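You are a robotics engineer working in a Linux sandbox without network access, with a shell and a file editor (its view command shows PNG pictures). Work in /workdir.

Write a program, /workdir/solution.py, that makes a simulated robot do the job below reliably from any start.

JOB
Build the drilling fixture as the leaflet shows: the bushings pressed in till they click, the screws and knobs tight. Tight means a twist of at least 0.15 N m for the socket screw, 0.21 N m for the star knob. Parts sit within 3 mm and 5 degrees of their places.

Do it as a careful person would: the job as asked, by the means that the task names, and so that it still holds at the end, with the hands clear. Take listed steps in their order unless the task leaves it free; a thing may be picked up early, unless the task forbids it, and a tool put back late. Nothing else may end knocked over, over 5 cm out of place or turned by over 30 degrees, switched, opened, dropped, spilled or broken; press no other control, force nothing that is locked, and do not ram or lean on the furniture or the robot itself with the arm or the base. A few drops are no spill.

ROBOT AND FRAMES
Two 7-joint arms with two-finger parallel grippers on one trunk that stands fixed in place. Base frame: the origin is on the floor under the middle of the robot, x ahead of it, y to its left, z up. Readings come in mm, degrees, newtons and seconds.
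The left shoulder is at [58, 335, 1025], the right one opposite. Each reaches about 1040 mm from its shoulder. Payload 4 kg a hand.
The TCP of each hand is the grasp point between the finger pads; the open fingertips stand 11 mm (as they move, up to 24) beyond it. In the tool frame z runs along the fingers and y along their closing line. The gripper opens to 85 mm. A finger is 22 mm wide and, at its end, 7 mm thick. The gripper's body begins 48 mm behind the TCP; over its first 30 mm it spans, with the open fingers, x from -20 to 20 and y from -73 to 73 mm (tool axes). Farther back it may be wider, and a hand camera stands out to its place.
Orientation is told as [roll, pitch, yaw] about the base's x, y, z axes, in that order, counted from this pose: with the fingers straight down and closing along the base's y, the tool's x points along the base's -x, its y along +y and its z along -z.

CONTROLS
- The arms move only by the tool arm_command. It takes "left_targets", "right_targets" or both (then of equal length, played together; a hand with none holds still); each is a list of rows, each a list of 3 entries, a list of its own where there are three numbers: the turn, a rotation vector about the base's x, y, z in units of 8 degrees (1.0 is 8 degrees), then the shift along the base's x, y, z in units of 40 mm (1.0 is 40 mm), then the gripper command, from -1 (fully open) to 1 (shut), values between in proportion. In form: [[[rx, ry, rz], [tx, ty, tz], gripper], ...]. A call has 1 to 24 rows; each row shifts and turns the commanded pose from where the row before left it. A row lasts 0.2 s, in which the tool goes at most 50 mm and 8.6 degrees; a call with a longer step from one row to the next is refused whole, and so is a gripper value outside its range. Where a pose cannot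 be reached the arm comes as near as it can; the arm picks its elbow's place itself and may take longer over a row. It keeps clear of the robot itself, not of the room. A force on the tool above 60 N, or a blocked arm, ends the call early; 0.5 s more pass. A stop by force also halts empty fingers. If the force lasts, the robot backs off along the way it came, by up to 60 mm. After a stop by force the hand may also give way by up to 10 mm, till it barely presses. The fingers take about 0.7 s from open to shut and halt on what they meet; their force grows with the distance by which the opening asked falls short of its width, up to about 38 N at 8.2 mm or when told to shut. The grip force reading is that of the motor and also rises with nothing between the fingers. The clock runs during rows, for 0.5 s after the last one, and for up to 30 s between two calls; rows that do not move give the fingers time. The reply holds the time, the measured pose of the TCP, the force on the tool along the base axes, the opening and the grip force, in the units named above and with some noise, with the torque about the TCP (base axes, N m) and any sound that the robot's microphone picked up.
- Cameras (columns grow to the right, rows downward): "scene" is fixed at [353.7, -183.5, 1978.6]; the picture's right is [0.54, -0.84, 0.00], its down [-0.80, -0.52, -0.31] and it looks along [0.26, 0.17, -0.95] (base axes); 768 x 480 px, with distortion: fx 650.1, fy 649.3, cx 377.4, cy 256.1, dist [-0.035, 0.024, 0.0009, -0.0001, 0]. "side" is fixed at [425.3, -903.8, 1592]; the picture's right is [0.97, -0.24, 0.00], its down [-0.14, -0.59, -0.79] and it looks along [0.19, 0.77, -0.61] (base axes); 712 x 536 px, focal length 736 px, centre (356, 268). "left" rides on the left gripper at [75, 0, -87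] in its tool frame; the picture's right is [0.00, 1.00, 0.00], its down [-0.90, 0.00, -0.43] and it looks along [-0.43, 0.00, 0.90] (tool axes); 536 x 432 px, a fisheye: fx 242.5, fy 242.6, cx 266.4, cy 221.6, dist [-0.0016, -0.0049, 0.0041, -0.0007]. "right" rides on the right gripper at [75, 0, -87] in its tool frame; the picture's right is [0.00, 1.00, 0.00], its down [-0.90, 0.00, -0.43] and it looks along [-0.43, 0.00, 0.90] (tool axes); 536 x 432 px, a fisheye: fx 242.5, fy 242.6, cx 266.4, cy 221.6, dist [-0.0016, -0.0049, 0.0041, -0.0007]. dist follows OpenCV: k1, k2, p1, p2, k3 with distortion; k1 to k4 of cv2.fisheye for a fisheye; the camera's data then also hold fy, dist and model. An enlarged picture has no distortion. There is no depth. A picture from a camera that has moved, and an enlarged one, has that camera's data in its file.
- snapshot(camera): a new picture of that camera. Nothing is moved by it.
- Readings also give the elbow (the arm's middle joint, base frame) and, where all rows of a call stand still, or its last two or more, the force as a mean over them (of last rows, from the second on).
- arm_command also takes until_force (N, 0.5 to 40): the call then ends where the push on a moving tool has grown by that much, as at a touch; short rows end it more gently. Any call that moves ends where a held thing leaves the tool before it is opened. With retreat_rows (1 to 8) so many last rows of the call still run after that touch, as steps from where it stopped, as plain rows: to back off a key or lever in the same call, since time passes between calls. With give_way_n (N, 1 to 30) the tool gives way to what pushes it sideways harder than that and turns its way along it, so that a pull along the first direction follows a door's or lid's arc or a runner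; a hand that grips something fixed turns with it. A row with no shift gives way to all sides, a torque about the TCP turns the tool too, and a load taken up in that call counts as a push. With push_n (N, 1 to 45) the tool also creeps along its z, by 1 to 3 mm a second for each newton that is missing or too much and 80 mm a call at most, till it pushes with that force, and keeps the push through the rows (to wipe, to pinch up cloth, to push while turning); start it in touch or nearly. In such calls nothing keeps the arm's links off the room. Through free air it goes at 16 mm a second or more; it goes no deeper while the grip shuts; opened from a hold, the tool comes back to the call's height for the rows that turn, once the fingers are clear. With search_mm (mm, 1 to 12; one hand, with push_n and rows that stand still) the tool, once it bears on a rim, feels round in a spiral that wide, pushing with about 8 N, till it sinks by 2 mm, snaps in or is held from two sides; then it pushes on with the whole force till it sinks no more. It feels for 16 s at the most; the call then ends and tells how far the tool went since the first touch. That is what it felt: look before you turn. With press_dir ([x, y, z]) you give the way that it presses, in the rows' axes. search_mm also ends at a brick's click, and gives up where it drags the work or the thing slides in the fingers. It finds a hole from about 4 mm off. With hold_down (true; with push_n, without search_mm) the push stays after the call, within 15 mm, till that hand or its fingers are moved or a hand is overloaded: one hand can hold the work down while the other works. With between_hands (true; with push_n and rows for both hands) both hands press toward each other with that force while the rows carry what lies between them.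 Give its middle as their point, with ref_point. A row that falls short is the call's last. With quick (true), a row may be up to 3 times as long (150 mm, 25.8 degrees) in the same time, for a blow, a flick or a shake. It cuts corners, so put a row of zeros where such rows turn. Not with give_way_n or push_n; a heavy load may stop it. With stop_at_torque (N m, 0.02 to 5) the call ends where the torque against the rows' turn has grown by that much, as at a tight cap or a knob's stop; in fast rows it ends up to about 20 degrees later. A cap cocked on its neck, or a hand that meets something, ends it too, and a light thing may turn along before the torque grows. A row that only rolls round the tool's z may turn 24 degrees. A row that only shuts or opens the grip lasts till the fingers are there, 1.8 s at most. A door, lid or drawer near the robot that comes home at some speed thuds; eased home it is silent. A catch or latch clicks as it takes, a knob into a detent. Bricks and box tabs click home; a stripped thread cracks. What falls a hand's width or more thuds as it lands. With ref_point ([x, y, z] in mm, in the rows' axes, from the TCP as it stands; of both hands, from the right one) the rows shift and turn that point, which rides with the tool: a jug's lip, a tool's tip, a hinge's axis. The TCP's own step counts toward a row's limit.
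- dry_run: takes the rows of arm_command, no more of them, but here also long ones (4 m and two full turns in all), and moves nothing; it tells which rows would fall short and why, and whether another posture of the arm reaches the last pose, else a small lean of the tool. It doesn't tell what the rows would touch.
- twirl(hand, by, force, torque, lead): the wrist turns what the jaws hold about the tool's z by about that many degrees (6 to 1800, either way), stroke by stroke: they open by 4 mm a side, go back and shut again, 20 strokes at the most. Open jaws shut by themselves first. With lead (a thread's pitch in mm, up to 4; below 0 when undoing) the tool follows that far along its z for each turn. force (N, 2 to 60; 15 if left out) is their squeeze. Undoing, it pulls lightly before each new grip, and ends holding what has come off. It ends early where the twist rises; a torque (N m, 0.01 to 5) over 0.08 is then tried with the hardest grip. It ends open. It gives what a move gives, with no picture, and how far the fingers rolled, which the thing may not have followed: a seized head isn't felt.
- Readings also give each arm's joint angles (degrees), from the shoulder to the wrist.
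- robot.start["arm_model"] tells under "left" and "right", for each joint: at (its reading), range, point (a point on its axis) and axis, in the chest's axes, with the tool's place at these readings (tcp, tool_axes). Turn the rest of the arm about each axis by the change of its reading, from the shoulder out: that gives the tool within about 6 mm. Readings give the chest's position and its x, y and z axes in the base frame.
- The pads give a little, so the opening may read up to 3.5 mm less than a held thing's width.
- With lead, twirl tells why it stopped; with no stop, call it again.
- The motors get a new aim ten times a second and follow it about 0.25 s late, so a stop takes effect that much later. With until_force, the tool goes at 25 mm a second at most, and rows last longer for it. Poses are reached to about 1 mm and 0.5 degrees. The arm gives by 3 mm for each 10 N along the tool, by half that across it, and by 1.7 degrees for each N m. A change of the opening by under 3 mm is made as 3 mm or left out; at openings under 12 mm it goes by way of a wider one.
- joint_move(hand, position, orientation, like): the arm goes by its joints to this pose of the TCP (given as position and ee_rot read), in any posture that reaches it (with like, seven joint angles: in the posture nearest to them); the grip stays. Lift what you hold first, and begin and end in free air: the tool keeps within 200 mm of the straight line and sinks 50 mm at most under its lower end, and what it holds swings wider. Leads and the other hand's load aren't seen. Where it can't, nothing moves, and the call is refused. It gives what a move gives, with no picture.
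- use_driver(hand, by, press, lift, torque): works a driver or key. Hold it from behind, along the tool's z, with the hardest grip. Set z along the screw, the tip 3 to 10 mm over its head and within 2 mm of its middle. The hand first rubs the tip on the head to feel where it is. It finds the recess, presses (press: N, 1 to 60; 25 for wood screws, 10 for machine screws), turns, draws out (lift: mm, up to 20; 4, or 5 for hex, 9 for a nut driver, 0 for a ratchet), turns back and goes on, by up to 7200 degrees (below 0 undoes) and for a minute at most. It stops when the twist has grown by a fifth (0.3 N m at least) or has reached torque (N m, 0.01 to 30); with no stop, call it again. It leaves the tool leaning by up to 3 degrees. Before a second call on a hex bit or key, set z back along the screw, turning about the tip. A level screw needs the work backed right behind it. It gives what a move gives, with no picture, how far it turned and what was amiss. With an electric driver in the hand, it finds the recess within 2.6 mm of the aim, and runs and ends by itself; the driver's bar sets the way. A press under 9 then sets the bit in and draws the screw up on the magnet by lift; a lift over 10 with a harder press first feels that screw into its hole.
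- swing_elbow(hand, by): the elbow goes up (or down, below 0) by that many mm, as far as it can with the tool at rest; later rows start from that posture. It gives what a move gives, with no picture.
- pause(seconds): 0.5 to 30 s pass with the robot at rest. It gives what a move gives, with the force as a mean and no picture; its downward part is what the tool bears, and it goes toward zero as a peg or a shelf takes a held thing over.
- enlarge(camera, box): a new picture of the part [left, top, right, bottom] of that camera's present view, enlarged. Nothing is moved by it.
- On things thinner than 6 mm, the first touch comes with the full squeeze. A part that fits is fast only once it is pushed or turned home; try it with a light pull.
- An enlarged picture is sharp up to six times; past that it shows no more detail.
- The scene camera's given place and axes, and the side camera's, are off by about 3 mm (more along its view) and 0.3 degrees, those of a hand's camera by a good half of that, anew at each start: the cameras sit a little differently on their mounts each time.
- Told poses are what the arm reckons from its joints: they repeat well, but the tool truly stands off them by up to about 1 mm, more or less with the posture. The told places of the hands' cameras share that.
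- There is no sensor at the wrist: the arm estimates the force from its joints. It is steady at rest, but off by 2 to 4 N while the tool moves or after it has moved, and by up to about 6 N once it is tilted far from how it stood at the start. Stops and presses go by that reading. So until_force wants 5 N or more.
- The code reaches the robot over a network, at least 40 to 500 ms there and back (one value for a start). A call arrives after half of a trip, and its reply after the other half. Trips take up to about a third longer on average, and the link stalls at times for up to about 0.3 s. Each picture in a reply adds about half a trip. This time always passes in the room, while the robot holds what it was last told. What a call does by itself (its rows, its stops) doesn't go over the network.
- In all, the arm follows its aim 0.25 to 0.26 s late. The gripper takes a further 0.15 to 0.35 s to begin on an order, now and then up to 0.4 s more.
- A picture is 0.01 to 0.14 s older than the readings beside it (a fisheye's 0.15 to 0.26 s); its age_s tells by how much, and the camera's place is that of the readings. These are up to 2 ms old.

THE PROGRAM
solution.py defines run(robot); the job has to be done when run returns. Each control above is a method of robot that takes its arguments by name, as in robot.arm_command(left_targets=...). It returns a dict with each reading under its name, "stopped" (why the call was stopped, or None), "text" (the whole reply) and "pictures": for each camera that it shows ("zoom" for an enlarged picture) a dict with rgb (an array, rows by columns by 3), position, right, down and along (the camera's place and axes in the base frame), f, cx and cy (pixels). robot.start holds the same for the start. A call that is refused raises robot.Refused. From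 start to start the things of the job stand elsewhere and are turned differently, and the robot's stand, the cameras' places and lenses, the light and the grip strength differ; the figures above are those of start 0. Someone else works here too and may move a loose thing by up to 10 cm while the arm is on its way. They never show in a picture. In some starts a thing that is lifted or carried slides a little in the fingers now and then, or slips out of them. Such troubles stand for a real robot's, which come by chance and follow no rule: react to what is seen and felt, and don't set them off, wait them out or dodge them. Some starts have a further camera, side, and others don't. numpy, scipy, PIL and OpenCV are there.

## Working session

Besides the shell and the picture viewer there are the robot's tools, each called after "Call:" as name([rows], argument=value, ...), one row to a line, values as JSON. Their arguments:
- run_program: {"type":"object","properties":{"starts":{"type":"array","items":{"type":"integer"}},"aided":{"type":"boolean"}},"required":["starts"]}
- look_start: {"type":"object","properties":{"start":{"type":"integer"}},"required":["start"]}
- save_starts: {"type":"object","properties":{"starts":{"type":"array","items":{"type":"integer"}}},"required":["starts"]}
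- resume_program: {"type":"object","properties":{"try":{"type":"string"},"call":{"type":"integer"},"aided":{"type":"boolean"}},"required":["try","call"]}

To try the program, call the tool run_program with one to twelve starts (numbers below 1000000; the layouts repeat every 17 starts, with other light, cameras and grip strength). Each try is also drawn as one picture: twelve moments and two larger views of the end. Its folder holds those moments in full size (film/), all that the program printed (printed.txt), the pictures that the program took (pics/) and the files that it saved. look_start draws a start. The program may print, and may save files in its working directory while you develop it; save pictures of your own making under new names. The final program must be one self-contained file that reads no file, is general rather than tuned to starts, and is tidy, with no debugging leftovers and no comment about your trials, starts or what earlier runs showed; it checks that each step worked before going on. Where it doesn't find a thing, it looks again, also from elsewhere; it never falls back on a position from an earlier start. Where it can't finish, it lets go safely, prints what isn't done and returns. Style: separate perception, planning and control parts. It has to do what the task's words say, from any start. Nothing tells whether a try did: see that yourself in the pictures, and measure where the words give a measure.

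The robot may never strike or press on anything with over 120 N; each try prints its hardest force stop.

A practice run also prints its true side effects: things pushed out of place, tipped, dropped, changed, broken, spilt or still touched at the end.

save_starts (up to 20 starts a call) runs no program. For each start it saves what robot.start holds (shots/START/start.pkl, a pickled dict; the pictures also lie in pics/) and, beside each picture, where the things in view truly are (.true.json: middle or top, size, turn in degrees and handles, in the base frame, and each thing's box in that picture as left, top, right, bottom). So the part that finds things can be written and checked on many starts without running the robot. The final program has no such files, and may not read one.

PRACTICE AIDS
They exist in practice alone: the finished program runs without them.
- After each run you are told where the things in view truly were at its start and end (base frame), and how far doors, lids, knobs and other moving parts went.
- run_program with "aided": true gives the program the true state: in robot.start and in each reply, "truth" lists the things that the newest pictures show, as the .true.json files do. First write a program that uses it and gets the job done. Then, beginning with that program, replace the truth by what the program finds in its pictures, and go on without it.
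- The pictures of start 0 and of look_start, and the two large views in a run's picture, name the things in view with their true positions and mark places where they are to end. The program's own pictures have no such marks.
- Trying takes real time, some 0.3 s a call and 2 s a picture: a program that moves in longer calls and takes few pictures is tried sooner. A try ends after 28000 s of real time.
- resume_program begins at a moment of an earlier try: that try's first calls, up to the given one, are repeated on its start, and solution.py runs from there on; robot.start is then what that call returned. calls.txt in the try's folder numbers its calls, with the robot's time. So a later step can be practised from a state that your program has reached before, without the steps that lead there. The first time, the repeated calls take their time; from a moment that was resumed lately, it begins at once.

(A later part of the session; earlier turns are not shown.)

View /workdir/runs/029_start311/film.png

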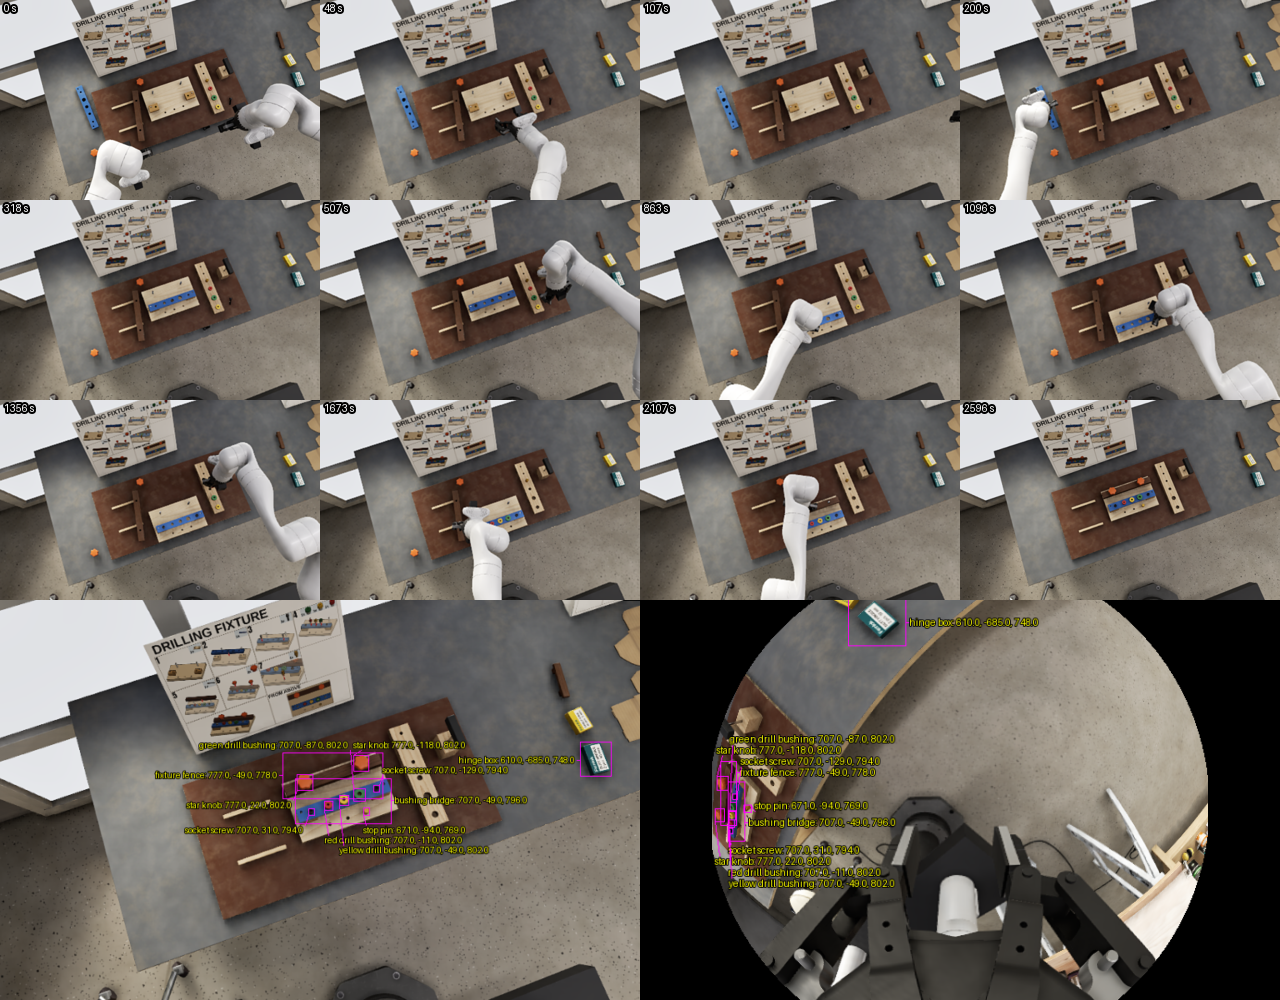

